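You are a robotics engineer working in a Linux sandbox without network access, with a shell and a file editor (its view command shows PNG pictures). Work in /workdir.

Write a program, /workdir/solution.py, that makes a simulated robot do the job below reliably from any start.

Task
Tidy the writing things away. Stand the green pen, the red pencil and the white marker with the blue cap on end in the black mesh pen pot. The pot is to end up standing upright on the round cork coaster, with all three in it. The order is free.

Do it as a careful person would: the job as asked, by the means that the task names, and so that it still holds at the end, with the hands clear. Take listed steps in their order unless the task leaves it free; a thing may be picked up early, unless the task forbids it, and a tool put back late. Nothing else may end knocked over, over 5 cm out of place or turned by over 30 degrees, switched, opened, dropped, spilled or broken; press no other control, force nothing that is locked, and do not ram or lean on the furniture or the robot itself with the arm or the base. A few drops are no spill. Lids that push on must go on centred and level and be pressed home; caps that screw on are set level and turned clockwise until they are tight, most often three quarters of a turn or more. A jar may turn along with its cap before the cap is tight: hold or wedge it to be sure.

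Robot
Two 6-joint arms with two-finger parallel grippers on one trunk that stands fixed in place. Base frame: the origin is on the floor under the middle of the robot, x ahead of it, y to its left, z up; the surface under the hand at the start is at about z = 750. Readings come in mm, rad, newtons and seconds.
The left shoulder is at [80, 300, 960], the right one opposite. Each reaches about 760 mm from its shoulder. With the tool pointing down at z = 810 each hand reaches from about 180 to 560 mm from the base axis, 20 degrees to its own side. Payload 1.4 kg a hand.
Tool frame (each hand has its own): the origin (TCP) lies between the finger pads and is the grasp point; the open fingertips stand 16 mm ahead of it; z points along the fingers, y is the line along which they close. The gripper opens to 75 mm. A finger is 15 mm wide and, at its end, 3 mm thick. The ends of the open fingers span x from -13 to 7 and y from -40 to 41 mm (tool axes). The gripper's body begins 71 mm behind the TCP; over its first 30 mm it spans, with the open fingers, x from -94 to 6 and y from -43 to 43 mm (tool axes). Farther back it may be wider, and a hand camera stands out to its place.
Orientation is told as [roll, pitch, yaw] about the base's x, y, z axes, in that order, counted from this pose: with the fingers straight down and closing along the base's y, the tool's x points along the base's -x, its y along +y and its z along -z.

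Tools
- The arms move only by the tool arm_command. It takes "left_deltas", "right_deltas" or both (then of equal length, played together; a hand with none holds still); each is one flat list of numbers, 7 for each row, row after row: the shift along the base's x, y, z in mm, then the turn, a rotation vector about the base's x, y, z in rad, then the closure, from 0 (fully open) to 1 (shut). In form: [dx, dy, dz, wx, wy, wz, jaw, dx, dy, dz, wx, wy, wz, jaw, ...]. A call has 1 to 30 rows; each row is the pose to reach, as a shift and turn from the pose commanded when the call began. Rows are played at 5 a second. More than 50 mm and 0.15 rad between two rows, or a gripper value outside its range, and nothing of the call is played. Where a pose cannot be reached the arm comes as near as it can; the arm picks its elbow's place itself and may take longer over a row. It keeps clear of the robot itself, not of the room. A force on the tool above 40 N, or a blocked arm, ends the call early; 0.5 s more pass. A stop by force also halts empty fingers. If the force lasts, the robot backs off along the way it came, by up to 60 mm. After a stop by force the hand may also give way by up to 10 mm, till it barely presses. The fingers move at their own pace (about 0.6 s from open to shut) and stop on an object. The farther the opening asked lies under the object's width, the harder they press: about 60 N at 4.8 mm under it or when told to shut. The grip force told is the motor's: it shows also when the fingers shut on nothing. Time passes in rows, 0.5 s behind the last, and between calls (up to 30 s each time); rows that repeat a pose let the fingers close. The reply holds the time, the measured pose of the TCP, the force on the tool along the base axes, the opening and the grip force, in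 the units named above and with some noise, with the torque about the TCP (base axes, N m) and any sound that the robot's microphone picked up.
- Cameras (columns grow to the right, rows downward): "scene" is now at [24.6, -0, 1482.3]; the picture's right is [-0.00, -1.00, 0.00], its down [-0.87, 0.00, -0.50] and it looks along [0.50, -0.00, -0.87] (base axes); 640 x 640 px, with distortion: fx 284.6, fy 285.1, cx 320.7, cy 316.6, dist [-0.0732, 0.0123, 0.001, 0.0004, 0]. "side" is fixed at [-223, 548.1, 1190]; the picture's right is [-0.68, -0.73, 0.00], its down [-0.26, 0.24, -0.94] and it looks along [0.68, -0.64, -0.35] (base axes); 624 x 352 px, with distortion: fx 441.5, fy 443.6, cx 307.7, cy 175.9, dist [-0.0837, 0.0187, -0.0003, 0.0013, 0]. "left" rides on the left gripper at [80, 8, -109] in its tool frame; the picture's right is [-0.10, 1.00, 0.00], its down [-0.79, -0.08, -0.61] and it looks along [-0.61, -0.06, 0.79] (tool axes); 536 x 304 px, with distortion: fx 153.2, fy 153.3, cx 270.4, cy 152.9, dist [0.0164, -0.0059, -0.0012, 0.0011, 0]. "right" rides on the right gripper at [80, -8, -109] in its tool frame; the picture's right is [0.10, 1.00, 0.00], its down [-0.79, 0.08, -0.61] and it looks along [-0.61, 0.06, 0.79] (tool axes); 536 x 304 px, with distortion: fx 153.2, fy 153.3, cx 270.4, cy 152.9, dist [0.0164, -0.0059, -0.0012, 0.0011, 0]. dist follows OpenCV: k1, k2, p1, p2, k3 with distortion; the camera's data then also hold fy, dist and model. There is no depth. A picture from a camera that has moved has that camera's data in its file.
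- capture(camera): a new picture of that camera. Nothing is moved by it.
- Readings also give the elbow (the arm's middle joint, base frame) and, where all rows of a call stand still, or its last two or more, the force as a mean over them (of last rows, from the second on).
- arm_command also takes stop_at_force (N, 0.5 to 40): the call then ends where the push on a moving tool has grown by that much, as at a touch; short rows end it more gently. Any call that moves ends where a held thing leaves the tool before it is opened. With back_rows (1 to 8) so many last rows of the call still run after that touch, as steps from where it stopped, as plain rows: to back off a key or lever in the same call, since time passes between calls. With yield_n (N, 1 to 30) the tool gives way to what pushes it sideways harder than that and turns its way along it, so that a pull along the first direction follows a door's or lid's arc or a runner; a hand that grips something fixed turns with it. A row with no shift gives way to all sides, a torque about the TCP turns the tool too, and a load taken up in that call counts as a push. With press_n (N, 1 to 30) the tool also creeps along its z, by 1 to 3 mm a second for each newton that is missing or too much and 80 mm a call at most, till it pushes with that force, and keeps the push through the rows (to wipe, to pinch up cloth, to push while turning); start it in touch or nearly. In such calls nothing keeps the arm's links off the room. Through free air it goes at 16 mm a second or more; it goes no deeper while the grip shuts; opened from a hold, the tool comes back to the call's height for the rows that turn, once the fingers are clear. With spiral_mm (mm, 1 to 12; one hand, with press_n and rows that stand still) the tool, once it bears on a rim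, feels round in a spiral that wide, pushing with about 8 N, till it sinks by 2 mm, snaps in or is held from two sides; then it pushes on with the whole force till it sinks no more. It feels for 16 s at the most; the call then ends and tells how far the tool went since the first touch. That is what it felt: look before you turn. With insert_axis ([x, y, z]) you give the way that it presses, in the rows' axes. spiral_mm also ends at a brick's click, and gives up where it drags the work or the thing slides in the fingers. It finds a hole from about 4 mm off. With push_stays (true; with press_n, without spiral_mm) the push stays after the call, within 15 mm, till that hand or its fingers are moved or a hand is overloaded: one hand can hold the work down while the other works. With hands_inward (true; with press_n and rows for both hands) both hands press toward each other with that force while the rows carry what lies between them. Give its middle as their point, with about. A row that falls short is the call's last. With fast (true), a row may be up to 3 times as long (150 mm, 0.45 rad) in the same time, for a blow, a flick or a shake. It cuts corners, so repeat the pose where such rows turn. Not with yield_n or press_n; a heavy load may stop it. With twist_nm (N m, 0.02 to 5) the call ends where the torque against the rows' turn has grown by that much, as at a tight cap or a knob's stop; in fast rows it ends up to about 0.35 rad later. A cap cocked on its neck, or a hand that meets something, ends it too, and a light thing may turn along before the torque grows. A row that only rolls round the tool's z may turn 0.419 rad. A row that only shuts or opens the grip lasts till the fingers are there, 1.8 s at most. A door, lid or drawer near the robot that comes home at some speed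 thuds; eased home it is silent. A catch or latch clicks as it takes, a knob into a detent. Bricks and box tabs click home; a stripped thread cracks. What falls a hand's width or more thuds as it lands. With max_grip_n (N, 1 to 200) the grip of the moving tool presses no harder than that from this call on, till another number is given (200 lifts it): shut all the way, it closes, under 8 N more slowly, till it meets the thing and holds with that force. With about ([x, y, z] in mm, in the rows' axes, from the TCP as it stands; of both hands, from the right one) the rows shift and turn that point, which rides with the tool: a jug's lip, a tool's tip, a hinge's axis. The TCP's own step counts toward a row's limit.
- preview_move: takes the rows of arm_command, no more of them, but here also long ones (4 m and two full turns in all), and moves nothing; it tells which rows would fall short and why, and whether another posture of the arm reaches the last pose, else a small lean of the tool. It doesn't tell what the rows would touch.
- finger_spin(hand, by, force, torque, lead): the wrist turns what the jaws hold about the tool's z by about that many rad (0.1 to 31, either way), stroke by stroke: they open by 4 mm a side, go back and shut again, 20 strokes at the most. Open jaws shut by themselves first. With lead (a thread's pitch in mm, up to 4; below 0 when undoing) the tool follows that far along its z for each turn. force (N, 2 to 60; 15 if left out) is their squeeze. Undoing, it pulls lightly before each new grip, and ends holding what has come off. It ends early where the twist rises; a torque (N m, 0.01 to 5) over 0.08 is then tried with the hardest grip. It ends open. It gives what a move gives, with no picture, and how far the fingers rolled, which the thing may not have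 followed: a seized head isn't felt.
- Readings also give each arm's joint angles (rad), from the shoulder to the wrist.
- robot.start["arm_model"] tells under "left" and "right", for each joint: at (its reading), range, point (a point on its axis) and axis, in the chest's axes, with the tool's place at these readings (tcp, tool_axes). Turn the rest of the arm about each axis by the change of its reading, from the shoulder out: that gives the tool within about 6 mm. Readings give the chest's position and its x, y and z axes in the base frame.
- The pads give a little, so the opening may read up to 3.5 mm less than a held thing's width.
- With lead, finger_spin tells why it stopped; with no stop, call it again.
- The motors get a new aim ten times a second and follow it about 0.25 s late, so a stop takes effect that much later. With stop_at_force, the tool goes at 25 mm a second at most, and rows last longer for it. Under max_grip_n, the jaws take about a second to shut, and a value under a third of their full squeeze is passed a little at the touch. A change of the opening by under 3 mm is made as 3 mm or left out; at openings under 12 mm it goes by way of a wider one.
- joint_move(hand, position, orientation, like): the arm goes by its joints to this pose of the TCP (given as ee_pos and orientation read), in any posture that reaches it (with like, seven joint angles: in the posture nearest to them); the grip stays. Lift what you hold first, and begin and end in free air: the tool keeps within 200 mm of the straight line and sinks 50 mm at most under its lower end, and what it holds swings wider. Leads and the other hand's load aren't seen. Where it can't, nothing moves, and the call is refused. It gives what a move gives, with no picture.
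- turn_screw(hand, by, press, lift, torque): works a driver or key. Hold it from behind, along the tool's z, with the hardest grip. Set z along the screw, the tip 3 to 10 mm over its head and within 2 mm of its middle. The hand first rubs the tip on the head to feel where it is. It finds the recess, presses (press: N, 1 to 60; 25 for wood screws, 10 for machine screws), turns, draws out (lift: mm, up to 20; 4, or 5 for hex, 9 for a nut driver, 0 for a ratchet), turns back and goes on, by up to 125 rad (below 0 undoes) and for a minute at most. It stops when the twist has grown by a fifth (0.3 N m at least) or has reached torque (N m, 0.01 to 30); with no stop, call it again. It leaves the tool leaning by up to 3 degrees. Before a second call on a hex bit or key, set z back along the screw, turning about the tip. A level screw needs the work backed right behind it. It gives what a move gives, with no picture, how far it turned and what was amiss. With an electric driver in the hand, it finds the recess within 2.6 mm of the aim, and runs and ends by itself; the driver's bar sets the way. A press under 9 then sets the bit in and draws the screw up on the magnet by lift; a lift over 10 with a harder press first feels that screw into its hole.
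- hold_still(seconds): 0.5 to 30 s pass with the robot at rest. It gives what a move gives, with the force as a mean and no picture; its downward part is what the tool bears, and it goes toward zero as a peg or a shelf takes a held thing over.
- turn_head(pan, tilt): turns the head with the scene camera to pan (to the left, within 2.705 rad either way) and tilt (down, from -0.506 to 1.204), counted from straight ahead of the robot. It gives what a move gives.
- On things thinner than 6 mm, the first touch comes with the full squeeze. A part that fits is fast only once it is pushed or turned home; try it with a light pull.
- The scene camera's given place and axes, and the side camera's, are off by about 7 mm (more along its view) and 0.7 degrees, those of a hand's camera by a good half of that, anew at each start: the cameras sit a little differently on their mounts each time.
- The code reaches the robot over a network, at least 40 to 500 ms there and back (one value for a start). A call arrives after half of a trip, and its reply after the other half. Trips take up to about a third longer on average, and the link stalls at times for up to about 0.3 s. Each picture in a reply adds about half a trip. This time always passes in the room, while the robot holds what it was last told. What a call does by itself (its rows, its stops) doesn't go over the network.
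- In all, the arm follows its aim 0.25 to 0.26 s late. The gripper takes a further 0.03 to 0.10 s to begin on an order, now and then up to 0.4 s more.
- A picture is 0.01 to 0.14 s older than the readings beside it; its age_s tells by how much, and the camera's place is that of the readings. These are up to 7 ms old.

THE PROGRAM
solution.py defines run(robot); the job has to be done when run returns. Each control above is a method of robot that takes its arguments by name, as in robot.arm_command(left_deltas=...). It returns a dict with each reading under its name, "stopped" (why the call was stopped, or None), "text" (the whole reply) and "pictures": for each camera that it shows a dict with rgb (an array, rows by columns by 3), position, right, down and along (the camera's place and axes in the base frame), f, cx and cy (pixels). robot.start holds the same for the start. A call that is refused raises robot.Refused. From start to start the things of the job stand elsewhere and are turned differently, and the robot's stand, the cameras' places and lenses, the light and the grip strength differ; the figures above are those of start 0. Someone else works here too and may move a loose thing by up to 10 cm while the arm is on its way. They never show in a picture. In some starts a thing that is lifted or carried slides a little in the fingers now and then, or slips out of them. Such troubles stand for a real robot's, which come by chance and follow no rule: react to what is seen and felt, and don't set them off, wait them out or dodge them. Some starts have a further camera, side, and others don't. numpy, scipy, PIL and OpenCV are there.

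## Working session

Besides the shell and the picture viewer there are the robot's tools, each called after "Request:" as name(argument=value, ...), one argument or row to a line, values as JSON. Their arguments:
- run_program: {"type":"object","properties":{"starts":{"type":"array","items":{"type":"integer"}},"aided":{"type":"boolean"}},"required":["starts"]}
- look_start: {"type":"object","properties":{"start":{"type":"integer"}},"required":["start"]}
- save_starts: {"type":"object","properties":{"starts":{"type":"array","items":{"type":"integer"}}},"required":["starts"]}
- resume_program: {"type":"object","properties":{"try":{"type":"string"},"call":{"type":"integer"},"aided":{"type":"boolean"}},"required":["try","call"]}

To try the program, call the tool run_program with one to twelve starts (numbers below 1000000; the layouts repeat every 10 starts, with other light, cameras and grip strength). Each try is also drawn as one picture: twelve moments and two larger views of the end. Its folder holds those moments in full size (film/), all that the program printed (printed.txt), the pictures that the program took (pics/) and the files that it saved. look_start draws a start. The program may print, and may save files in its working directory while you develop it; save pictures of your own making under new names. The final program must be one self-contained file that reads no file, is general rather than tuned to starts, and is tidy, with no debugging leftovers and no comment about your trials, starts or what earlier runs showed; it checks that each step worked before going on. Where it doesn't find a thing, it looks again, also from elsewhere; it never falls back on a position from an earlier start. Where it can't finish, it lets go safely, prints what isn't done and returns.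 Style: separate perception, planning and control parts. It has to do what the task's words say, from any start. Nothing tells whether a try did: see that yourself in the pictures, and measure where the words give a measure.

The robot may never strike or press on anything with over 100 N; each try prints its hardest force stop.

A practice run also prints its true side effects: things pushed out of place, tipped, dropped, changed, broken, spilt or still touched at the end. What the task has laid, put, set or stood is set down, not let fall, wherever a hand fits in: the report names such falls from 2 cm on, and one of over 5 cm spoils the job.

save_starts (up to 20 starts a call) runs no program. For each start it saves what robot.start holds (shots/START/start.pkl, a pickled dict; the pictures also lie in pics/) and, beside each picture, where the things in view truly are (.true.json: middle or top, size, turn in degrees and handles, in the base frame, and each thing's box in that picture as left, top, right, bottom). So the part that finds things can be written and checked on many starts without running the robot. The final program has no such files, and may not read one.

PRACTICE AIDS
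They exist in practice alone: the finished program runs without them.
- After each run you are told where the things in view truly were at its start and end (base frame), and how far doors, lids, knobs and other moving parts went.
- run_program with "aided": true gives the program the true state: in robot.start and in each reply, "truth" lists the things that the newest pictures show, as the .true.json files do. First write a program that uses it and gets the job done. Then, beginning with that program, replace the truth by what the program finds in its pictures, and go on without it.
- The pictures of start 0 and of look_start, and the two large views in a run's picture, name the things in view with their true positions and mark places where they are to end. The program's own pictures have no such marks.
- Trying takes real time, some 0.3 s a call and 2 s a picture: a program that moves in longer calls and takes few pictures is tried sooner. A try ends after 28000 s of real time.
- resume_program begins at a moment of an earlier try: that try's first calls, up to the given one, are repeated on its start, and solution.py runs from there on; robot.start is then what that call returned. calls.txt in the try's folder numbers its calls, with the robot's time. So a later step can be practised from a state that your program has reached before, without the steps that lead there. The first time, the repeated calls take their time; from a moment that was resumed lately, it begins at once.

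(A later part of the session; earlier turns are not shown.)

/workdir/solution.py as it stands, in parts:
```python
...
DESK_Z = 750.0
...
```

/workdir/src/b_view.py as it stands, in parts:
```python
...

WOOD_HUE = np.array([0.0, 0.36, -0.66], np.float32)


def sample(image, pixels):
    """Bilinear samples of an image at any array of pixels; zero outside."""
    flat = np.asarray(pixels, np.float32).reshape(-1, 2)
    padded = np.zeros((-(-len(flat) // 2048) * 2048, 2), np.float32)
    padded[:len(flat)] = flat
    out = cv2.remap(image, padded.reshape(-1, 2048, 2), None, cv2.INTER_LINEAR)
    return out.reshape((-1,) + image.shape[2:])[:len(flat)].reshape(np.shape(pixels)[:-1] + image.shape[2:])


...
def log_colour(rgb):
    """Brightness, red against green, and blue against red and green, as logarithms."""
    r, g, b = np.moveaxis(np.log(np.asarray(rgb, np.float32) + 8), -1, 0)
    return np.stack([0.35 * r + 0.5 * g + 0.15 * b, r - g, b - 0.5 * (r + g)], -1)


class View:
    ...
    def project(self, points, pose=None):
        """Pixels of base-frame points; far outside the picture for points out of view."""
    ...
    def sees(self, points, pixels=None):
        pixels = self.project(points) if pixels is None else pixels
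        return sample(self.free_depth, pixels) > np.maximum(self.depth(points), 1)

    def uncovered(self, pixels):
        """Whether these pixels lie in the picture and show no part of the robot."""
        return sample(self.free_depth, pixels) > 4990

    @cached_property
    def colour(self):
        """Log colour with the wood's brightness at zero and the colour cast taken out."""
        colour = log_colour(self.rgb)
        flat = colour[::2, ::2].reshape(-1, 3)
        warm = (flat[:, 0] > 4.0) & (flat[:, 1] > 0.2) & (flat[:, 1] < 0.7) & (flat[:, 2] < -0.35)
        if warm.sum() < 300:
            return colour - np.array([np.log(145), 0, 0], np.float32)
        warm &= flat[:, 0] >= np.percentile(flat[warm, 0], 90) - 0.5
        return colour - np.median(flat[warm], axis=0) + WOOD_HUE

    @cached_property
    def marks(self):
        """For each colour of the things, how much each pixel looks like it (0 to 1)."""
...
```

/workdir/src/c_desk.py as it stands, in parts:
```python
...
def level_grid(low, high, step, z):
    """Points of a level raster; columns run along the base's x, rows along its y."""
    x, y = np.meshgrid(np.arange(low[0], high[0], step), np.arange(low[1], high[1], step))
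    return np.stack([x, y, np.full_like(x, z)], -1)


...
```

```bash
cd /workdir; cat src/c_desk.py src/d_things.py
```

```text
# ======================================================================
# Perception: the desk's grain as a map that tells where a hand camera is
# ======================================================================

def level_grid(low, high, step, z):
    """Points of a level raster; columns run along the base's x, rows along its y."""
    x, y = np.meshgrid(np.arange(low[0], high[0], step), np.arange(low[1], high[1], step))
    return np.stack([x, y, np.full_like(x, z)], -1)


class DeskMap:
    """The bare wood as the head camera sees it; hand pictures are matched against it."""

    LOW, HIGH, STEP = (120.0, -700.0), (900.0, 700.0), 2.0
    PATCH, SEARCH = 16, 26
    COARSEST_PIXEL = 7.0

    def __init__(self, view):
        self.points = level_grid(self.LOW, self.HIGH, self.STEP, DESK_Z)
        self.grain, self.mask = self.read_grain(self.layers(view), view, view.pose, self.points)
        self.edge_point, self.inward = self.front_edge(view)
        on_desk = self.depth(self.points) > 2
        self.grain, self.mask = self.grain * on_desk, self.mask * on_desk

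    def front_edge(self, view):
        """A point of the desk's front edge and the level direction from there onto the desk."""
        near = self.points[(np.abs(self.points[..., 1]) < 380) & (self.points[..., 0] < 760)][::7]
        pixels = view.project(near)
        colour = sample(view.colour, pixels)
        top = (sample(view.wood, pixels) > 0.5) * ramp(colour[:, 0], -0.5, -0.2)
        floor = ramp(colour[:, 0], -0.35, -0.65)
        best = (-np.inf, None, None)
        for inward in heading(np.radians(np.arange(-50, 50.5, 1.0))):
            bins = ((near @ inward + 400) / 3).astype(int)
            votes = np.bincount(bins, (top - floor) * view.uncovered(pixels), 500)
            rise = np.correlate(votes, np.r_[-np.linspace(0.3, 1, 20), np.linspace(1, 0.3, 20)], "same")
            best = max(best, (rise.max(), (3 * np.argmax(rise) - 400) * inward, inward), key=lambda b: b[0])
        return best[1:]

    def depth(self, points):
        """How far behind the desk's front edge these points lie."""
        return (points - self.edge_point) @ self.inward

    @staticmethod
    def layers(view):
        return np.dstack([blur(view.colour[..., 0], 0.5), view.wood * (view.free_depth > 4990)])

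    def read_grain(self, layers, view, pose, points):
        seen = sample(layers, view.project(points, pose))
        reach = points - pose.p
        span = (reach @ pose.R[:, 2]) ** 2 / view.focal[0] / np.abs(reach[..., 2])
        mask = ((seen[..., 1] > 0.95) & (span < self.COARSEST_PIXEL)).astype(np.float32)
        band = masked_blur(seen[..., 0], mask, 1.0) - masked_blur(seen[..., 0], mask, 5.0)
        band /= np.sqrt(masked_blur(band * band, mask, 10.0) + 0.012 ** 2)
        return np.clip(band, -2.5, 2.5) * mask, mask

    @staticmethod
    def drift(points, origin):
        """How a seen desk point moves with each of the six parts of a camera's step."""
        v = points - origin
        motion = np.concatenate([np.broadcast_to(np.eye(3), (len(v), 3, 3)), np.cross(np.eye(3), v[:, None])], 1)
        return motion[..., :2] - motion[..., 2:] * (v[:, None, :2] / v[:, None, 2:])

    def vote(self, layers, view, guess, spread):
        """Poses near the guess under which most patches of grain agree with the map."""
        grain, mask = self.read_grain(layers, view, guess, self.points)
        n, s = self.PATCH, self.SEARCH
        rows, cols = all_pairings(np.arange(n, mask.shape[0] - n, 20), np.arange(n, mask.shape[1] - n, 20))
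        filled = cv2.blur(mask * (self.depth(self.points) > -30), (2 * n, 2 * n))[rows, cols] > 0.5
        if filled.sum() < 4:
            return []
        rows, cols = rows[filled], cols[filled]
        nearest = np.argsort(norm(self.points[rows, cols] - guess.p))[:70]
        rows, cols = rows[nearest], cols[nearest]
        padded = np.pad(self.grain, n + s)
        maps = np.array([cv2.matchTemplate(padded[r:r + 2 * (n + s), c:c + 2 * (n + s)],
                                           grain[r - n:r + n, c - n:c + n], cv2.TM_CCORR) for r, c in zip(rows, cols)])
        maps = np.pad(np.maximum(maps / (4 * n * n), 0) ** 2, ((0, 0), (1, 1), (1, 1)))
        centres, sigma = self.points[rows, cols], np.repeat(spread, 3)
        random = np.random.default_rng(0)
        steps = random.normal(size=(12000, 6)) * sigma
        for slack, shrink in ((5, 0.25), (3, 0.1), (1, 0.04), (1, 0.0)):
            turns, origin = turn(steps[:, 3:]), guess.p + steps[:, :3]
            rays = (centres - guess.p) @ np.swapaxes(turns, 1, 2)
            hits = origin[:, None] + rays * ((DESK_Z - origin[:, None, 2]) / rays[..., 2])[..., None]
            cell = np.clip(np.rint((hits - centres)[..., :2] / self.STEP) + s + 1, 0, 2 * s + 2).astype(int)
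            tolerant = ndimage.maximum_filter(maps, (1, slack, slack))
            order = np.argsort(-tolerant[np.arange(len(maps)), cell[..., 1], cell[..., 0]].sum(1))
            if shrink:
                steps = np.repeat(steps[order[:150]], 30, 0)
                steps = steps + random.normal(size=steps.shape) * sigma * shrink
        taken = []
        for k in order[:600]:
            if len(taken) < 3 and all(np.abs(cell[k] - cell[other]).mean() > 2 for other in taken):
                taken.append(k)
        return [Pose(origin[k], turns[k] @ guess.R) for k in taken]

    def polish(self, layers, view, pose, guess, rounds):
        """Gauss-Newton alignment; gives the pose and the correlation that it reaches."""
        _, mask = self.read_grain(layers, view, pose, self.points)
        rows, cols = np.nonzero(mask * self.mask)
        if len(rows) < 2000:
            return pose, 0.0
        box = np.s_[max(rows.min() - 5, 0):rows.max() + 6, max(cols.min() - 5, 0):cols.max() + 6]
        points, known = self.points[box], self.grain[box]
        prior = np.repeat([1 / 10.0, 1 / 0.08], 3) ** 2
        for _ in range(rounds):
            grain, mask = self.read_grain(layers, view, pose, points)
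            both = cv2.erode(mask * self.mask[box], np.ones((3, 3))) > 0
            if both.sum() < 1500:
                return pose, 0.0
            along_y, along_x = np.gradient(0.5 * (grain + known), self.STEP)
            slope = np.stack([along_x[both], along_y[both]], -1)
            jacobian = np.einsum("nij,nj->ni", self.drift(points[both], pose.p), slope)
            weight = 0.3 * np.clip(blur(grain * known, 8.0)[both], 0.05, 0.8) ** 2
            normal = jacobian.T @ (jacobian * weight[:, None]) + np.diag(prior)
            pull = jacobian.T @ ((grain - known)[both] * weight) + prior * pose.step_to(guess)
            step = np.linalg.solve(normal, pull)
            pose = pose.nudged(1.4 * step)
            if np.abs(step[:3]).max() < 0.03:
                break
        return pose, float(np.corrcoef(grain[both], known[both])[0, 1])

    def locate(self, view, guess):
        """The true pose of a hand camera that is thought to be near guess, or None."""
        layers = self.layers(view)
        spreads = ((5.0, 0.025), (14.0, 0.05))
        best = (guess, 0.0)
        for pose in itertools.chain.from_iterable(self.vote(layers, view, guess, spread) for spread in spreads):
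            best = max(best, self.polish(layers, view, pose, guess, 8), key=lambda found: found[1])
            if best[1] > 0.55:
                break
        pose, view.match = self.polish(layers, view, best[0], guess, 12)
        return pose if view.match > 0.45 else None


FINGER_OUTLINE = np.array([[6.5, 8.9, -20], [6, 4.3, 0], [5.4, 2.4, 16], [5.4, -0.2, 16],
                           [-6, -0.2, 16], [-19.3, -0.2, 0], [-32, -0.2, -20]])


def mount_shift(view, mount, width):
    """How far (tool axes) a hand camera sits from its given mount, by the fingers' outline; or None."""
    bright = ramp(view.colour[..., 0], -1.0, -0.3)
    corners = np.array([(FINGER_OUTLINE + [0, width / 2, 0]) * [1, side, 1] for side in (-1, 1)])
    shares = np.linspace(0.05, 0.95, 10)[:, None]

    def contrast(shifts):
        pixels = view.project(corners - shifts[:, None, None], mount)
        edges = np.diff(pixels, axis=2)
        outward = unit(edges[..., ::-1] * [1, -1]) * np.array([1, -1])[:, None, None]
        spots = pixels[:, :, :-1, None] + shares * edges[:, :, :, None]
        rise = sum(sample(bright, spots + gap * outward[:, :, :, None])
                   - sample(bright, spots - gap * outward[:, :, :, None]) for gap in (0.6, 1.4))
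        return np.sum(rise.mean(-1) / 2 * norm(edges), (1, 2)) / np.sum(norm(edges), (1, 2))

    seeds = np.column_stack(all_pairings(*[np.arange(-12, 12.1, 2.0)] * 3))
    shift, clarity = climb(contrast, seeds, np.full(3, 1.2))
    return shift if clarity > 0.55 else None


# ======================================================================
# Perception: finding the things in located pictures
# ======================================================================

@lru_cache(None)
def band_stations(kind):
    """For each band, places along the rod with their lengths; negative just beyond its ends."""
    stations = []
    for colour, start, end, radius, weight in kind.bands:
        count = int(np.ceil((end - start) / 2.5))
        inside = start + (np.arange(count) + 0.5) * (end - start) / count
        beyond = np.array([s for s in (start - 4, start - 2, end + 2, end + 4)
                           if not any(c == colour and a - 3 < s < b + 3 and a != start for c, a, b, _, _ in kind.bands)])
        lengths = np.r_[np.full(count, (end - start) / count), np.full(len(beyond), -2.0)]
        stations.append((colour, np.r_[inside, beyond], lengths, radius, weight))
    return stations


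def rod_match(view, kind, backs, axes, pot=None):
    """For many poses of a rod: a score, the length of its telling colour that is seen, and that is in view."""
    score, seen, in_view = np.zeros((3, len(backs)))
    for colour, s, lengths, radius, weight in band_stations(kind):
        points = backs[:, None] + s[:, None] * axes[:, None]
        pixels = view.project(points)
        size = view.pixel_size(points)
        count = int(np.sum(lengths > 0))
        tangent = np.diff(view.project(points[:, :1] + np.array([0.0, s[count - 1] - s[0]])[:, None] * axes[:, None]), axis=1)
        across = unit(tangent[..., ::-1] * [1, -1])
        slant = norm(np.cross(axes[:, None], unit(points - view.pose.p)))
        half = radius / size / np.sqrt(view.depth(points).clip(1) / norm(points - view.pose.p))
        inner, outer = np.maximum(half - 1.2, 0.25 * half)[..., None] * across, (half + 1.3)[..., None] * across
        mark = view.marks[colour]
        core = (sample(mark, pixels) + sample(mark, pixels + inner) + sample(mark, pixels - inner)) / 3
        flank = (sample(mark, pixels + outer) + sample(mark, pixels - outer)) / 2
        shown = view.sees(points, pixels) * slant
        doubt = 0.25 if pot is None else np.where(behind_mesh(view, points, pot), 0.05, 0.2)
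        gain = np.where(lengths > 0, core - 0.7 * flank - doubt, core - flank)
        score += weight * np.sum(shown * gain * lengths, 1)
        if colour == kind.bands[0][0]:
            seen += np.sum(shown * np.clip(2 * (core - flank), 0, 1) * lengths.clip(0), 1)
            in_view += np.sum(shown * lengths.clip(0), 1)
    return score, seen, in_view


def behind_mesh(view, points, pot):
    """Whether the pot's wall stands between the camera and points in or near the pot."""
    sight = view.pose.p - points
    below = pot[2] + POT_HEIGHT - points[..., 2]
    crossing = points + sight * (below / np.maximum(sight[..., 2], 1))[..., None]
    return (below > 0) & (norm(crossing[..., :2] - pot[:2]) > POT_INSIDE)


@dataclass(frozen=True)
class Sighting:
    """A rod as found, with its score and how many mm of its colour each view saw and could have seen."""
    rod: Rod
    score: float
    seen: np.ndarray
    in_view: np.ndarray

    def convincing(self, length, share):
        return self.seen.max() >= length and self.seen.sum() >= share * self.in_view.sum()


def fit_rod(views, kind, poses, seeds, sigma, penalty=None, pot=None):
    """The best rod among those that poses(parameters) gives, as back ends and axes."""
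    def score(params):
        total = sum(rod_match(view, kind, *poses(params), pot)[0] for view in views)
        return total - penalty(params) if penalty else total

    params, value = climb(score, seeds, np.array(sigma, float), rounds=11)
    backs, axes = poses(params[None])
    _, seen, in_view = np.array([rod_match(view, kind, backs, axes, pot) for view in views])[..., 0].T
    return Sighting(Rod(kind, backs[0], axes[0]), value, seen, in_view)


def find_lying(views, kind, within, near=None):
    """A rod that lies on the desk where within(points) holds; only close to the rod near, if given."""
    level, random = DESK_Z + kind.radius, np.random.default_rng(2)
    colour = kind.bands[0][0]
    places = np.concatenate([np.arange(start, end) for c, start, end, _, _ in kind.bands if c == colour])
    seeds = [np.empty((0, 3))] if near is None else [[[*near.middle[:2], bearing(near.axis)]]]
    for view in views:
        pixels = np.argwhere(view.marks[colour] > 0.35)[:, ::-1]
        points = view.onto_level(pixels, level)
        points = points[within(points) & (near is None or norm(points - near.middle) < 260)]
        if len(points) < 5:
            continue
        points = points[np.unique(np.rint(points[:, :2] / 3), axis=0, return_index=True)[1]]
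        first = points[random.integers(len(points), size=900)]
        around = cKDTree(points).query_ball_point(first, 0.7 * kind.length)
        second = points[[random.choice(found) for found in around]]
        angle = bearing(second - first) + np.pi * random.integers(2, size=len(first))
        middle = first + (kind.length / 2 - random.choice(places, len(first)))[:, None] * heading(angle)
        seeds.append(np.column_stack([middle[:, :2], angle]))
    seeds = np.concatenate(seeds)
    if not len(seeds):
        return None

    def poses(params):
        axes = heading(params[:, 2])
        return at_height(params, level) - axes * kind.length / 2, axes

    def search(seeds):
        return fit_rod(views, kind, poses, seeds, (3, 3, 0.04))

    found = search(seeds)
    offsets = np.arange(-kind.length / 2, kind.length / 2, 3.0)
    turned = np.column_stack([found.rod.at(kind.length / 2 + offsets)[:, :2], np.full_like(offsets, bearing(-found.rod.axis))])
    found = max(found, search(turned), key=lambda f: f.score)
    return found if found.convincing(25, 0.45) and found.score > 15 else None


def find_potted(views, kind, pot, others=()):
    """A rod that stands on the pot's floor and comes out through its mouth, or None."""
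    room, random = POT_INSIDE - kind.radius + 1.5, np.random.default_rng(3)
    floor, rise = pot[2] + POT_FLOOR + 0.4 * kind.radius, POT_HEIGHT - POT_FLOOR - 0.4 * kind.radius
    foot = heading(random.uniform(0, 2 * np.pi, 2500)) * room * random.uniform(0, 1, (2500, 1)) ** 0.35
    mouth = heading(random.uniform(0, 2 * np.pi, 2500)) * room * random.uniform(0, 1, (2500, 1)) ** 0.15
    seeds = np.column_stack([foot[:, :2], mouth[:, :2]])

    def outside(params):
        return 4 * (np.maximum(norm(params[:, :2]) - room, 0) ** 2 + np.maximum(norm(params[:, 2:]) - room, 0) ** 2)

    def search(back_down):
        def poses(params):
            feet, axes = at_height(pot[:2] + params[:, :2], floor), unit(at_height(params[:, 2:] - params[:, :2], rise))
            return (feet, axes) if back_down else (feet + axes * kind.length, -axes)
        return fit_rod(views, kind, poses, seeds, (4, 4, 3, 3), outside, pot)

    found = max(search(True), search(False), key=lambda f: f.score)
    return found if found.convincing(12, 0.25) and found.score > 10 else None


def circle(radius, count):
    return radius * heading(np.arange(count) * 2 * np.pi / count)


def pot_match(view, pots, count):
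    """How well the dark rim and the dark foot of a pot show at these places, and the share in view."""
    light = blur(view.colour[..., 0], 0.5)
    ring = circle(1.0, count)

    def edge(radius, z):
        points = pots[:, None] + radius * ring + z * UP
        pixels = view.project(points)
        outward = unit(np.roll(pixels, -1, 1) - np.roll(pixels, 1, 1))[..., ::-1] * [1, -1]
        outward *= np.sign(np.sum(outward * (pixels - view.project(pots + z * UP)[:, None]), -1))[..., None]
        return pixels, outward / view.pixel_size(points)[..., None], outward

    pixels, per_mm, per_pixel = edge(POT_RADIUS - 1.5, POT_HEIGHT - 3)
    gap = 3.2 * per_mm + 1.0 * per_pixel
    centre = sample(light, pixels)
    ridge = np.clip(sample(light, pixels + gap) - centre, -0.3, 0.6) + np.clip(sample(light, pixels - gap) - centre, -0.3, 0.6)
    rim_shown = view.uncovered(pixels)
    rim = np.mean(rim_shown * ridge * ramp(centre, -0.1, -0.6), 1)

    pixels, per_mm, per_pixel = edge(POT_RADIUS - 0.5, 0)
    facing = np.sum(ring * (view.pose.p - pots)[:, None], -1) > 0.5 * POT_RADIUS
    dark = view.marks["dark"]
    step = sum(sample(dark, pixels - k * per_pixel) - sample(dark, pixels + k * per_pixel) for k in (0.8, 2.0)) / 2
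    foot = np.mean(view.uncovered(pixels) * facing * step, 1) * 1.5
    floor = view.project(pots[:, None] + circle(24.0, 8) + POT_FLOOR * UP)
    filled = np.mean(view.uncovered(floor) * (sample(dark, floor) - 0.6), 1)
    return rim + foot + 0.5 * filled, rim_shown.mean(1)


def find_pot(views, seeds, height):
    """The middle of the underside of an upright pot near one of the seeds; height(places) gives its level."""
    def score(params, count=40):
        pots = at_height(params, height(params))
        return sum(pot_match(view, pots, count)[0] for view in views)

    seeds = seeds[:, :2]
    if len(seeds) > 600:
        seeds = seeds[np.argsort(-score(seeds, 12))[:600]]
    place, _ = climb(score, seeds, np.full(2, 2.0), rounds=7)
    pot = at_height(place, height(place[None])[0])
    match, shown = np.array([pot_match(view, pot[None], 40) for view in views])[..., 0].T
    find_pot.last = (match, shown)
    return pot if shown.max() > 0.45 and match.sum() > 0.55 * shown.sum() else None


def coaster_match(view, places, count):
    """How well the edge of a cork disc shows at these places, and the share of it in view."""
    colour = blur(view.colour, 0.6)
    cork = colour[..., 0] - 1.2 * colour[..., 1]
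    plain = ramp(np.abs(colour[..., 1] - 0.27), 0.2, 0.1) * ramp(np.abs(colour[..., 2] + 0.56), 0.3, 0.17)
    ring = circle(1.0, count)
    gap = (1.2 + 0.9 * view.pixel_size(places))[:, None, None]
    inner, outer = (view.project(places[:, None] + (COASTER_RADIUS + side * gap) * ring) for side in (-1, 1))
    shown = view.uncovered(inner) & view.uncovered(outer) & (sample(view.marks["dark"], inner) < 0.3)
    step = np.clip(sample(cork, inner) - sample(cork, outer), -0.15, 0.3) / 0.3
    return np.mean(shown * (step * sample(plain, inner) - 0.1), 1), shown.mean(1)


def find_coaster(views, seeds):
    """The middle of the coaster's top, near one of the seeds, or None."""
    def score(params, count=72):
        return sum(coaster_match(view, at_height(params, DESK_Z + COASTER_HEIGHT), count)[0] for view in views)

    seeds = seeds[:, :2]
    if len(seeds) > 600:
        seeds = seeds[np.argsort(-score(seeds, 16))[:600]]
    place, _ = climb(score, seeds, np.full(2, 2.0), rounds=7)
    coaster = at_height(place, DESK_Z + COASTER_HEIGHT)
    match, shown = np.array([coaster_match(view, coaster[None], 72) for view in views])[..., 0].T
    find_coaster.last = (match, shown)
    return coaster if shown.max() > 0.35 and match.sum() > 0.33 * shown.sum() else None
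```

```bash
cd /workdir; cat src/e_arm.py dev/build.py dev/lib.py dev/t8.py dev/t9.py dev/t10.py dev/mont.py
```

```text
# ======================================================================
# Planning: the arms' kinematics and shape
# ======================================================================

def axis_turns(axis, angles):
    """Rotation matrices about the base's x (0), y (1) or z (2)."""
    angles = np.asarray(angles, float)
    i, j = (axis + 1) % 3, (axis + 2) % 3
    out = np.zeros(angles.shape + (3, 3))
    out[..., axis, axis] = 1
    out[..., i, i] = out[..., j, j] = np.cos(angles)
    out[..., j, i] = np.sin(angles)
    out[..., i, j] = -np.sin(angles)
    return out


def prism(near, far, spacing):
    """Points along the edges of a solid between two rectangles, each (x0, x1, y0, y1, z)."""
    faces = [np.array([[x0, y0, z], [x1, y0, z], [x1, y1, z], [x0, y1, z]], float) for x0, x1, y0, y1, z in (near, far)]
    edges = [(face[k], face[k - 1]) for face in faces for k in range(4)] + list(zip(*faces))
    points = np.concatenate([np.linspace(a, b, int(norm(b - a) / spacing) + 2) for a, b in edges])
    return np.unique(points.round(3), axis=0)


def finger_parts(width):
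    """Both fingers at that opening as convex parts in the tool frame."""
    y = width / 2
    tip, waist, root = (-6, 5.5, y, y + 2.6, 16), (-38, 7, y, y + 9, -20), (-94, 7, y, y + 25, -60)
    parts = [prism(tip, waist, 8), prism(waist, root, 18)]
    return parts + [part * [1, -1, 1] for part in parts]


BODY_PARTS = [prism((-94, 7, -45, 45, -60), (-94, 7, -45, 45, -88), 22),
              prism((-72, -16, -28, 28, -88), (-72, -16, -28, 28, -195), 30)]
CAMERA_PARTS = [prism((73, 102, -20, 20, -102), (73, 102, -20, 20, -132), 20),
                prism((-16, 75, -12, 12, -114), (-16, 75, -12, 12, -124), 18)]


@lru_cache(None)
def hand_points(width):
    return np.unique(np.concatenate(finger_parts(width) + BODY_PARTS + CAMERA_PARTS), axis=0)


class Kinematics:
    """Closed-form kinematics of one arm.  All methods take stacks of postures or poses.

    A posture is: swing, shoulder, elbow, wrist pitch, wrist yaw, roll; all zero with
    the upper arm upright and the forearm and the tool pointing ahead.
    """

    JOINTS = [0, 1, 3, 4, 5, 6]
    ZERO = np.array([0, 0, np.pi / 2, 0, np.pi / 2, 0])
    AXES = [2, 1, 1, 1, 2, 0]
    TOOL_AHEAD = np.array([[0.0, 0, 1], [0, 1, 0], [-1, 0, 0]])
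    RESERVE = np.array([0.1, 0.1, 0.12, 0.16, 0.25, 0.1])
    LINK_RADIUS = 42.0

    def __init__(self, model, chest):
        chain = Pose(np.array(chest, float), np.eye(3))
        points, signs = [], []
        for joint, zero, about in zip(self.JOINTS, self.ZERO, self.AXES):
            axis, point = unit(model["axis"][joint]), np.array(model["point"][joint], float)
            points.append(chain.apply(point))
            signs.append(np.sign((chain.R @ axis)[about]))
            spin = turn(axis * (zero - model["at"][joint]))
            chain = chain @ Pose(point - spin @ point, spin)
        self.signs = np.array(signs)
        limits = np.sort((np.array(model["range"])[self.JOINTS].T - self.ZERO) * self.signs, axis=0)
        self.limits = limits + [self.RESERVE, -self.RESERVE]
        self.base = at_height(points[0], points[1][2])
        self.offset = points[1][0] - points[0][0]
        self.upper = points[2][2] - points[1][2]
        self.fore = (points[3] - points[2]) * [1, 0, 1]
        self.wrist = points[4][0] - points[3][0]
        self.tcp = (chain.apply(model["tcp"]) - points[3] - [self.wrist, 0, 0]) * [1, 0, 1] @ self.TOOL_AHEAD

    def posture(self, readings):
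        return (np.array(readings, float)[self.JOINTS] - self.ZERO) * self.signs

    def links(self, q):
        """Places of shoulder, elbow, wrist pitch, wrist yaw and TCP, and the six links' axes."""
        q = np.asarray(q, float)
        frames = [axis_turns(2, q[..., 0])]
        for k in range(1, 6):
            frames.append(frames[-1] @ axis_turns(self.AXES[k], q[..., k]))
        frames[5] = frames[5] @ self.TOOL_AHEAD
        shoulder = self.base + self.offset * frames[0][..., 0]
        elbow = shoulder + self.upper * frames[1][..., 2]
        pitch = elbow + frames[2] @ self.fore
        yaw = pitch + self.wrist * frames[3][..., 0]
        return [shoulder, elbow, pitch, yaw, yaw + frames[5] @ self.tcp], frames

    def pose(self, q):
        places, frames = self.links(q)
        return Pose(places[4], frames[5])

    def bones(self, q):
        """The middle lines of upper arm, elbow, forearm, wrist, wrist motor and gripper motor."""
        (shoulder, elbow, pitch, yaw, _), frames = self.links(q)
        knuckle = elbow + frames[2] @ [50.0, 0, self.fore[2]]
        lines = [(shoulder, elbow), (elbow, knuckle), (knuckle, pitch), (pitch, yaw),
                 (yaw, yaw + 42 * frames[3][..., 2]), (yaw, yaw + 70 * frames[5][..., 2])]
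        return np.stack([np.stack(line, -2) for line in lines], -3)

    def balls(self, q):
        """Middles of balls of LINK_RADIUS that make up the arm."""
        bones = self.bones(q)
        return np.concatenate([np.linspace(bones[..., k, 0, :], bones[..., k, 1, :], count + 1, axis=-2)[..., 1:, :]
                               for k, count in enumerate((6, 2, 5, 2, 1, 2))], -2)

    def jacobian(self, q):
        places, frames = self.links(q)
        axes = [frames[0][:, 2], frames[1][:, 1], frames[2][:, 1], frames[3][:, 1], frames[4][:, 2], frames[5][:, 2]]
        points = [self.base] + places[:4] + [places[3]]
        return np.array([np.concatenate([np.cross(a, places[4] - p), a]) for a, p in zip(axes, points)]).T

    def solve(self, pose):
        """Postures for TCP poses, and how far (rad) each is from a limit; below zero if out of reach."""
        centre = pose.p - pose.R @ self.tcp - self.base
        swing = bearing(centre)
        local = axis_turns(2, -swing) @ pose.R @ self.TOOL_AHEAD.T
        pitch = wrapped(np.arctan2(-local[..., 2, 0], local[..., 0, 0]) - np.pi / 2) + np.pi / 2
        yaw = np.arcsin(np.clip(local[..., 1, 0], -1, 1))
        roll = np.arctan2(-local[..., 1, 2], local[..., 1, 1])
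        out = norm(centre[..., :2]) - self.offset - self.wrist * np.cos(pitch)
        up = centre[..., 2] + self.wrist * np.sin(pitch)
        fore = norm(self.fore)
        cosine = (out ** 2 + up ** 2 - self.upper ** 2 - fore ** 2) / (2 * self.upper * fore)
        bend = np.arccos(np.clip(cosine, -1, 1))
        shoulder = np.arctan2(out, up) - np.arctan2(fore * np.sin(bend), self.upper + fore * np.cos(bend))
        elbow = bend - np.arctan2(self.fore[0], self.fore[2])
        q = np.stack([swing, shoulder, elbow, pitch - shoulder - elbow, yaw, roll], -1)
        margin = np.minimum(q - self.limits[0], self.limits[1] - q).min(-1)
        return q, np.minimum(margin, 1.5 * (0.93 - cosine))
import glob,sys
def source(extra=None,upto='z'):
    s=''.join(open(f).read() for f in sorted(glob.glob('/workdir/src/*.py')) if f.split('/')[-1][0]<=upto)
    if extra: s+='\n\n'+open(extra).read()
    return s
if __name__=='__main__':
    open('/workdir/solution.py','w').write(source(sys.argv[1] if len(sys.argv)>1 else None))
import sys,pickle,time,json,glob,os
sys.path.insert(0,'/workdir/dev')
import build
open('/workdir/dev/_all.py','w').write(build.source())
from _all import *
from PIL import Image
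np.set_printoptions(suppress=True,linewidth=200,precision=2)
def readpose(rep,h):
    return Pose(np.array(rep[h+'_ee_pos'],float), Rotation.from_euler('xyz',rep[h+'_orientation']).as_matrix()@TOOL_DOWN)
def start(s): return pickle.load(open(f'/workdir/shots/{s}/start.pkl','rb'))
def truth(s):
    th={}
    for f in glob.glob(f'/workdir/shots/{s}/pics/*.true.json'):
        for t in json.load(open(f))['things']: th[t['name']]=t
    return th
def save(a,f='/workdir/dev/a.png'): Image.fromarray(np.clip(a,0,255).astype(np.uint8)).save(f)
from lib import *
NAMES={'marker':'marker pen','pen':'pen','pencil':'pencil'}
def simfit(A,B):
    M,_=cv2.estimateAffinePartial2D(np.float32(A),np.float32(B),method=cv2.LMEDS);return M
for s in map(int,sys.argv[1:]) if len(sys.argv)>1 else range(20):
    st=start(s);th=truth(s);sv=View(st['pictures']['scene']);t0=time.time()
    K={h:Kinematics(st['arm_model'][h],st['chest position']) for h in HANDS}
    for h in HANDS:
        sv.hide_behind([readpose(st,h).apply(p) for p in finger_parts(75)+BODY_PARTS+CAMERA_PARTS],12)
    dm=DeskMap(sv);views=[sv];o=''
    for h in HANDS:
        v=View(st['pictures'][h]);T=readpose(st,h);M=T.inverse()@v.pose
        sh=mount_shift(v,M,75)
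        if sh is not None: T=v.pose@M.shifted(sh).inverse()
        v.hide_behind([T.apply(p) for p in finger_parts(75)+BODY_PARTS],2)
        P=dm.locate(v,v.pose);o+=' %.2f'%v.match+('*' if sh is None else '')
        if P is not None: v.pose=P;views.append(v)
    within=lambda P:(dm.depth(P)>-60)&(dm.depth(P)<420)&(np.abs(P[...,1])<520)
    G=level_grid((200,-480),(740,480),4.,750).reshape(-1,3);G=G[within(G)]
    t1=time.time()
    pot=find_pot(views,G,lambda p:np.full(len(p),750.));co=find_coaster(views,G);t2=time.time()
    R={k.name:find_lying(views,k,within) for k in KINDS};t3=time.time()
    A=[];B=[];n=[]
    for nm,p in [('pen pot',pot),('coaster',co)]+[(NAMES[k],r and r.rod.middle) for k,r in R.items()]:
        if p is None: print('MISS',nm);continue
        A.append(p[:2]);B.append(th[nm]['centre'][:2]);n.append(nm)
    A=np.array(A);B=np.array(B);a=A-A.mean(0);b=B-B.mean(0);z=np.linalg.lstsq((a[:,0]+1j*a[:,1])[:,None],b[:,0]+1j*b[:,1],rcond=None)[0][0]
    res=np.abs((a[:,0]+1j*a[:,1])*z-(b[:,0]+1j*b[:,1]))
    print(s,o,'edge %.0f %.0f'%(dm.edge_point@dm.inward,np.degrees(bearing(dm.inward))),'res',res.round(1),'sc %.3f'%abs(z),'yaw',[round(np.degrees(wrapped(bearing(r.rod.axis)-np.radians(th[NAMES[k]]['yaw'])))) for k,r in R.items() if r],
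      'pot %.2f'%(find_pot.last[0].sum()/find_pot.last[1].sum()),'co %.2f'%(find_coaster.last[0].sum()/find_coaster.last[1].sum()),[(round(r.score),round(r.seen.sum()/r.in_view.sum(),2).item()) for r in R.values() if r],'t %.1f %.1f %.1f'%(t1-t0,t2-t1,t3-t2))
from lib import *
rows=[]
for s,c in ((5,'scene'),(7,'scene'),(7,'left'),(8,'left'),(14,'left')):
    v=View(start(s)['pictures'][c]);m=v.marks
    a=np.dstack([m['red'],m['green'],m['blue']])*255;b=np.dstack([m['white'],m['white'],m['white']*.5+m['dark']*.5])*255
    im=[v.rgb,a,b]
    im=[i[200:400,100:500] if c=='scene' else i[0:200,20:420] for i in im]
    rows.append(np.hstack(im))
save(cv2.resize(np.vstack(rows),None,fx=1.3,fy=1.3,interpolation=cv2.INTER_CUBIC))
# neutral colour on the pad
for s in range(0,20,2):
    o=[]
    for c in ('scene','left','right'):
        v=View(start(s)['pictures'][c]);C=v.colour;k=(C[...,0]>0.25)&(np.abs(C[...,1])<0.15)&(v.rgb.max(-1)<250)
        o.append(np.median(C[k],0))
    print(s,*o)
from lib import *
G=level_grid((330,-450),(600,450),6.,750).reshape(-1,3)
out={}
for s in range(20):
    st=start(s);th=truth(s)
    for c in ('scene','left','right'):
        v=View(st['pictures'][c]);C=log_colour(v.rgb)
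        f=sample(C,v.project(G));w=(f[:,0]>3.8)&(f[:,1]>0.15)&(f[:,1]<0.7)&(f[:,2]<-0.35);w&=f[:,0]>np.percentile(f[w,0],80)-0.35
        wood=np.median(f[w],0)
        k=(C[...,0]>wood[0]+0.2)&(np.abs(C[...,1])<0.12)&(v.rgb.max(-1)<250)
        white=np.median(C[k],0)
        B=blur(C,0.5).reshape(-1,3);P=v.onto_level(np.argwhere(np.ones(C.shape[:2]))[:,::-1],755)
        r={'wood':wood,'white':white-[wood[0],0,0]}
        for n,key in (('marker pen',lambda B:B[:,2]),('pen',lambda B:-B[:,2]-1.5*B[:,1]),('pencil',lambda B:B[:,2]+1.5*B[:,1]),('microfibre cloth',None),('pen pot',0),('coaster',0)):
            if n not in th: continue
            m=norm(P[:,:2]-th[n]['centre'][:2])<(90 if key else 22)
            if m.sum()<(1500 if key else 80): continue
            b=B[m]
            if key: b=b[np.argsort(-key(b))[:max(8,int(m.sum()*0.008))]]
            r[n]=np.median(b,0)-[wood[0],0,0]
        for k,x in r.items(): out.setdefault((k,c=='scene'),[]).append(x)
for k,x in sorted(out.items()):
    x=np.array(x);x=np.c_[x,x[:,2]+1.5*x[:,1],x[:,2]+.5*x[:,1]];print(k,len(x),'p10',np.percentile(x,10,0),'med',np.median(x,0),'p90',np.percentile(x,90,0))
for sc in (True,False): print(np.corrcoef(np.array(out['wood',sc]).T,np.array(out['white',sc]).T)[[1,2],[4,5]])
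import sys
from PIL import Image
def mont(files,out,cols=2,scale=1.0,crop=None):
    ims=[f if isinstance(f,Image.Image) else Image.open(f).convert('RGB') for f in files]
    if crop: ims=[i.crop(crop) for i in ims]
    ims=[i.resize((int(i.width*scale),int(i.height*scale)),Image.LANCZOS) for i in ims]
    w=max(i.width for i in ims);h=max(i.height for i in ims)
    W=Image.new('RGB',(w*cols,h*((len(ims)+cols-1)//cols)))
    for k,i in enumerate(ims): W.paste(i,((k%cols)*w,(k//cols)*h))
    W.save(out)
if __name__=='__main__':
    mont(sys.argv[4:],sys.argv[1],int(sys.argv[2]),float(sys.argv[3]))
```

View /workdir/start0/pics/000_scene.png

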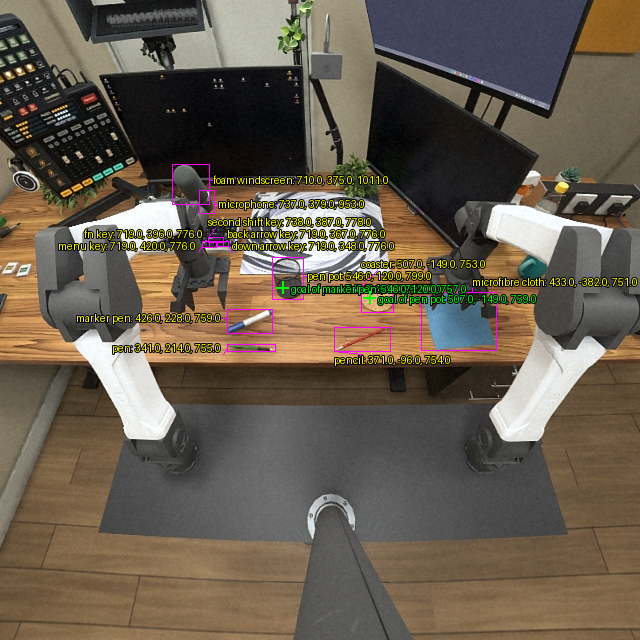

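```bash
cd /workdir; python3 dev/mont.py dev/a.png 2 1.4 shots/0/pics/000_left.png shots/0/pics/000_right.png shots/7/pics/000_left.png shots/7/pics/000_right.png shots/5/pics/000_left.png shots/5/pics/000_right.png; cat dev/x1.py; ls runs/004_start1 runs/003_start0
```

```text
import pickle
def readpose(rep,h):
    return Pose(np.array(rep[h+'_ee_pos'],float), Rotation.from_euler('xyz',rep[h+'_orientation']).as_matrix()@TOOL_DOWN)
def run(robot):
    st=robot.start;rng=np.random.default_rng(1);log=[]
    K={h:Kinematics(st['arm_model'][h],st['chest position']) for h in HANDS}
    cmd={};q={}
    for h in HANDS:
        p=[370,300 if h=='left' else -300,930]
        rep=robot.joint_move(hand=h,position=p,orientation=[0,-0.3,0])
        cmd[h]=Pose(np.array(p,float),turn([0,-0.3,0])@TOOL_DOWN);q[h]=K[h].solve(cmd[h].p,cmd[h].R)[0]
        log.append((h,-1,q[h],K[h].posture(rep[h+'_joint angles']),rep['clock']))
    q0=dict(q)
    for i in range(60):
        size=[0.12,0.01,0.01,0.0,0.03,0.005][i%6]
        args={};hold=[1,3][(i//6)%2]
        for h in HANDS:
            qn=(q0[h]+rng.uniform(-1,1,6)*np.array([1,1,1,2,2,3])*size) if size>0.1 else q[h]+rng.normal(size=6)*size
            rows=[];n=6 if size>0.1 else 2
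            for k in list(range(1,n+1))+[n]*hold:
                P=K[h].pose(q[h]+(qn-q[h])*k/n);rows+=list(cmd[h].step_to(P))+[0]
            cmd[h]=K[h].pose(qn);q[h]=qn;args[h+'_deltas']=[float(x) for x in rows]
        rep=robot.arm_command(**args)
        for h in HANDS: log.append((h,i,q[h],K[h].posture(rep[h+'_joint angles']),rep['clock']))
    pickle.dump(log,open('log.pkl','wb'))
runs/003_start0:
calls.txt
film
film.png
log.pkl
pics
printed.txt
solution.py

runs/004_start1:
calls.txt
film
film.png
log.pkl
pics
printed.txt
solution.py
```

View /workdir/dev/a.png

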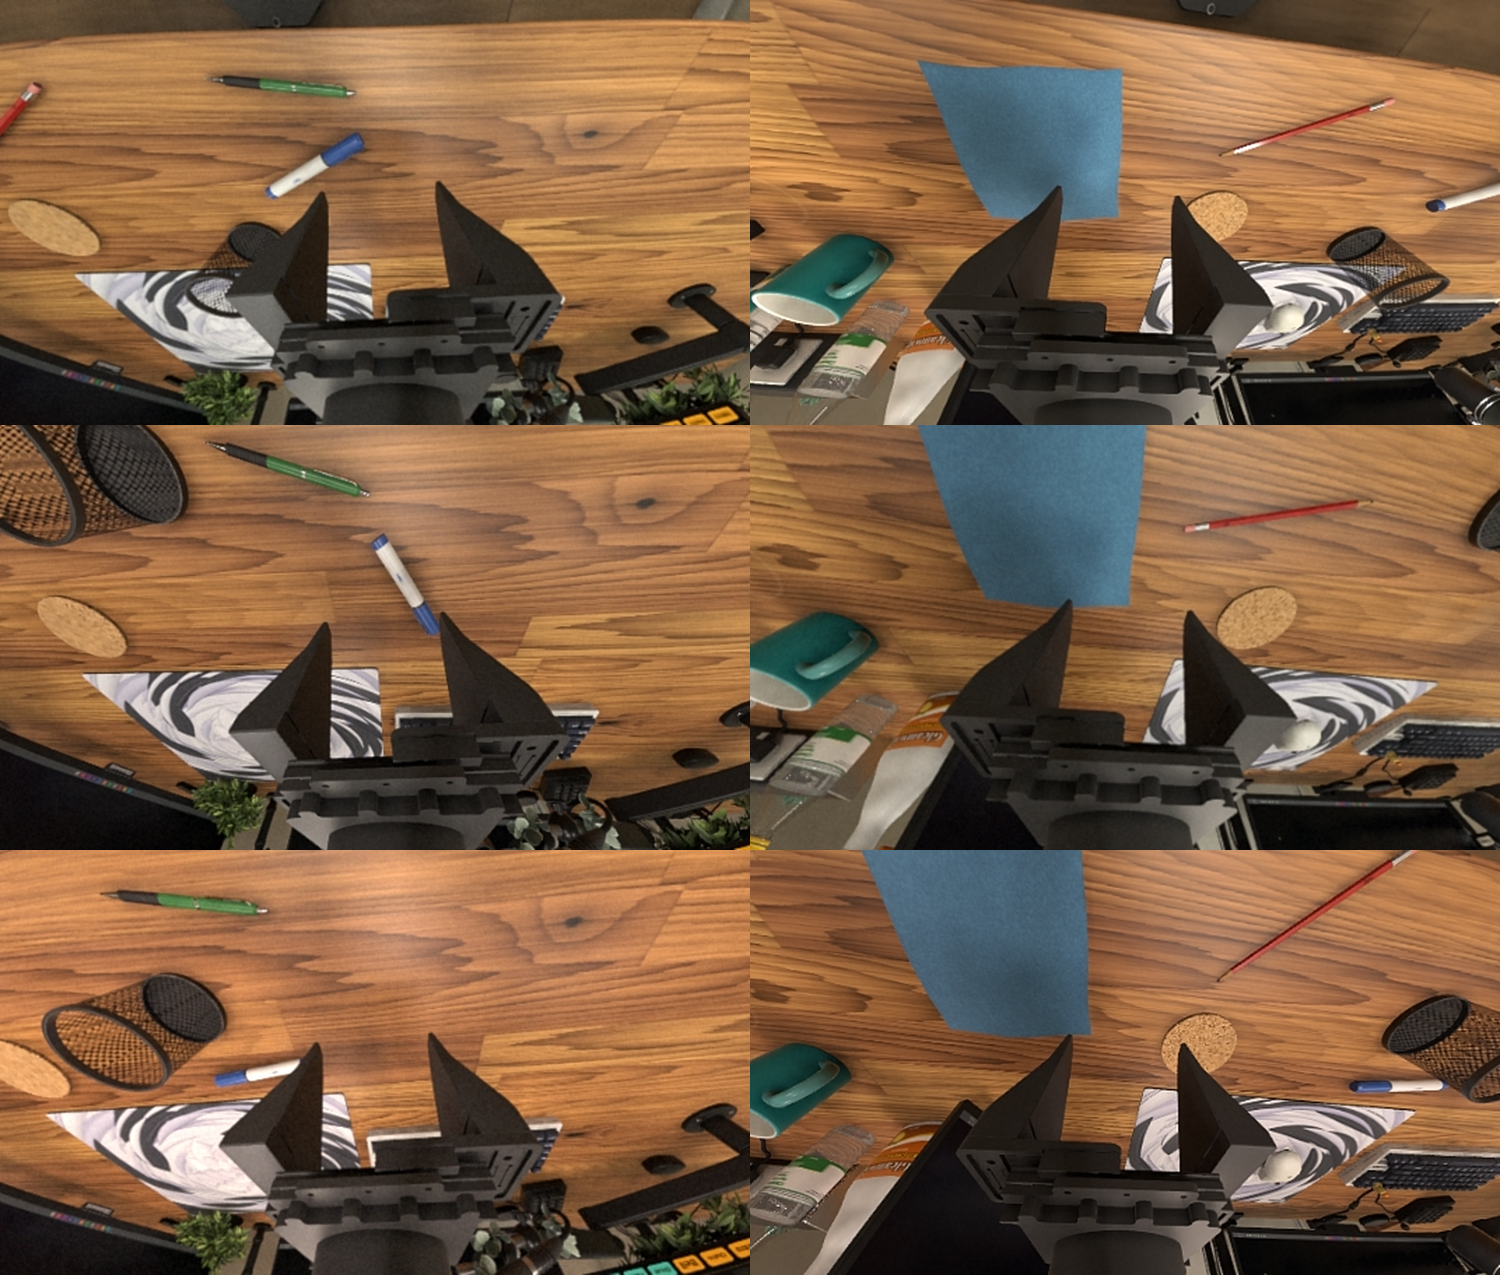

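```bash
cd /workdir; python3 - <<'E'
import re
s=open('src/b_view.py').read()
s=s.replace("WOOD_HUE = np.array([0.0, 0.36, -0.66], np.float32)\n","WOOD_HUE = np.array([0.0, 0.31, -0.56], np.float32)\n")
a=s.index("        colour = log_colour(self.rgb)\n        flat");b=s.index("    @cached_property\n    def marks")
s=s[:a]+'''        colour = log_colour(self.rgb)
        desk = sample(colour, self.project(level_grid((330, -450), (620, 450), 4.0, DESK_Z))).reshape(-1, 3)
        for flat in (desk, colour[::2, ::2].reshape(-1, 3)):
            warm = (flat[:, 0] > 3.8) & (flat[:, 1] > 0.15) & (flat[:, 1] < 0.7) & (flat[:, 2] < -0.35)
            if warm.sum() > 600:
                warm &= flat[:, 0] > np.percentile(flat[warm, 0], 80) - 0.35
                return colour - (np.median(flat[warm], axis=0) - WOOD_HUE) * np.float32([1, 0.8, 0.5])
        return colour - np.float32([np.log(140), 0, 0])

'''+s[b:]
c=open('src/c_desk.py').read()
a=c.index("def level_grid");b=c.index("class DeskMap")
lg=c[a:b];c=c[:a]+c[b:]
open('src/c_desk.py','w').write(c)
s=s.replace("def sample(image",lg+"def sample(image")
open('src/b_view.py','w').write(s)
E
cd dev; python3 t9.py; python3 t8.py
```

```text
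0 [ 0.44  0.01 -0.02] [ 0.51 -0.01  0.01] [ 0.36  0.03 -0.09]
2 [ 0.41  0.01 -0.04] [ 0.43 -0.    0.02] [ 0.32  0.02 -0.06]
4 [ 0.47  0.   -0.02] [ 0.52 -0.01  0.02] [ 0.39  0.   -0.01]
6 [ 0.47  0.01 -0.03] [0.47 0.   0.01] [ 0.37  0.02 -0.06]
8 [ 0.5   0.   -0.03] [ 0.48 -0.01  0.05] [ 0.41  0.01 -0.03]
10 [ 0.46  0.   -0.02] [ 0.49 -0.01  0.01] [ 0.35  0.02 -0.07]
12 [ 0.41  0.01 -0.01] [ 0.48 -0.    0.02] [ 0.37  0.01 -0.02]
14 [ 0.42  0.01 -0.05] [ 0.51  0.   -0.01] [ 0.41  0.02 -0.05]
16 [ 0.36  0.02 -0.03] [ 0.43 -0.    0.02] [ 0.26  0.04 -0.07]
18 [ 0.53  0.   -0.03] [ 0.51 -0.01  0.04] [ 0.43  0.02 -0.04]
0  0.83 0.86 edge 302 0 res [1.7 5.1 0.4 2.1 6.6] sc 0.991 yaw [-1, 0, 179] pot 1.17 co 0.67 [(123, 0.82), (73, 0.95), (78, 0.75)] t 1.0 0.7 0.8
1  0.85 0.85 edge 251 0 res [0.8 0.6 0.5 0.2 0.1] sc 0.979 yaw [0, -3, 1] pot 1.10 co 0.62 [(82, 0.75), (70, 0.96), (49, 0.66)] t 1.0 0.7 0.8
2  0.80 0.81 edge 383 0 res [2.4 1.7 1.2 1.3 0.5] sc 1.004 yaw [0, -3, 1] pot 1.17 co 0.80 [(83, 0.75), (32, 0.6), (87, 0.79)] t 0.9 0.6 0.8
3  0.87 0.79* edge 185 46 res [1.1 0.9 1.3 2.1 1.3] sc 1.014 yaw [-1, 0, 0] pot 1.09 co 0.80 [(109, 0.81), (95, 0.96), (89, 0.81)] t 0.7 0.6 0.8
4  0.86 0.77 edge 359 -1 res [1.9 7.7 1.9 3.2 5.6] sc 0.966 yaw [-2, -2, 179] pot 1.15 co 0.71 [(118, 0.88), (55, 0.71), (112, 0.75)] t 0.8 0.7 0.8
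5  0.81 0.85 edge 257 1 res [6.2 1.4 2.6 3.2 1. ] sc 0.992 yaw [3, -1, 1] pot 0.85 co 0.71 [(74, 0.6), (66, 0.93), (88, 0.94)] t 1.2 0.7 0.7
6  0.78 0.81 edge 350 0 res [3.  1.3 0.9 3.5 1.3] sc 1.001 yaw [0, -1, 0] pot 0.99 co 0.83 [(69, 0.73), (74, 0.74), (120, 0.82)] t 0.7 0.7 0.9
7  0.83 0.82 edge 242 0 res [3.5 2.2 3.3 2.2 0.7] sc 1.002 yaw [-1, 0, -1] pot 0.62 co 0.57 [(102, 0.87), (78, 0.94), (110, 0.86)] t 0.8 0.8 0.8
8  0.88 0.84 edge 257 0 res [2.7 0.5 1.4 2.4 0.2] sc 0.998 yaw [-1, 0, 0] pot 0.62 co 0.82 [(111, 0.82), (40, 0.97), (75, 0.59)] t 0.8 0.8 0.9
9  0.84 0.83 edge 347 0 res [0.3 4.5 2.8 1.3 2.9] sc 1.003 yaw [-2, -1, -180] pot 0.97 co 0.80 [(76, 0.6), (86, 0.97), (72, 0.77)] t 0.8 0.7 0.9
10  0.87 0.88 edge 305 1 res [1.3 5.3 0.9 2.3 7.1] sc 0.984 yaw [0, 0, -180] pot 1.19 co 0.72 [(126, 0.84), (74, 0.97), (90, 0.74)] t 0.9 0.8 0.9
11  0.86 0.83 edge 257 0 res [1.4 0.4 0.7 0.9 0.4] sc 0.969 yaw [-1, -3, -1] pot 1.10 co 0.63 [(73, 0.66), (75, 0.95), (50, 0.66)] t 0.8 0.7 0.9
12  0.82 0.79 edge 407 1 res [4.8 5.8 0.8 2.2 8.5] sc 1.004 yaw [1, -2, -179] pot 1.02 co 0.85 [(103, 0.77), (44, 0.82), (120, 0.79)] t 0.8 0.7 0.9
13  0.87 0.78* edge 212 45 res [2.2 1.9 1.6 2.1 1.3] sc 1.005 yaw [-1, 0, 0] pot 1.03 co 0.83 [(103, 0.78), (91, 0.95), (51, 0.78)] t 0.7 0.7 0.9
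14  0.82 0.79 edge 350 -1 res [0.8 7.  1.9 2.9 5.7] sc 0.980 yaw [-2, -1, 179] pot 0.98 co 0.65 [(100, 0.79), (31, 0.63), (79, 0.75)] t 0.8 0.8 0.9
15  0.82 0.85 edge 260 1 res [5.4 1.4 2.9 2.7 1.2] sc 0.989 yaw [1, 0, 1] pot 1.02 co 0.71 [(71, 0.52), (54, 0.84), (71, 0.89)] t 0.9 0.8 0.9
16  0.81 0.85 edge 344 1 res [1.8 0.8 1.2 2.5 2.2] sc 0.988 yaw [0, 0, 0] pot 1.25 co 0.77 [(62, 0.73), (70, 0.73), (135, 0.9)] t 1.0 0.8 1.0
17  0.87 0.86 edge 257 0 res [1.9 2.1 2.1 2.3 0.8] sc 0.986 yaw [-1, 0, 0] pot 0.67 co 0.65 [(112, 0.92), (97, 0.99), (162, 0.92)] t 0.9 0.8 0.8
18  0.87 0.86 edge 242 0 res [1.9 1.  0.7 1.6 0.2] sc 0.984 yaw [-1, 0, -1] pot 0.83 co 0.71 [(110, 0.82), (37, 0.96), (77, 0.72)] t 0.9 0.8 0.9
19  0.83 0.86 edge 341 0 res [1.3 5.  3.5 1.6 3.1] sc 1.005 yaw [-1, 0, -179] pot 1.00 co 0.83 [(77, 0.58), (88, 0.97), (98, 0.82)] t 0.8 0.8 0.9
```

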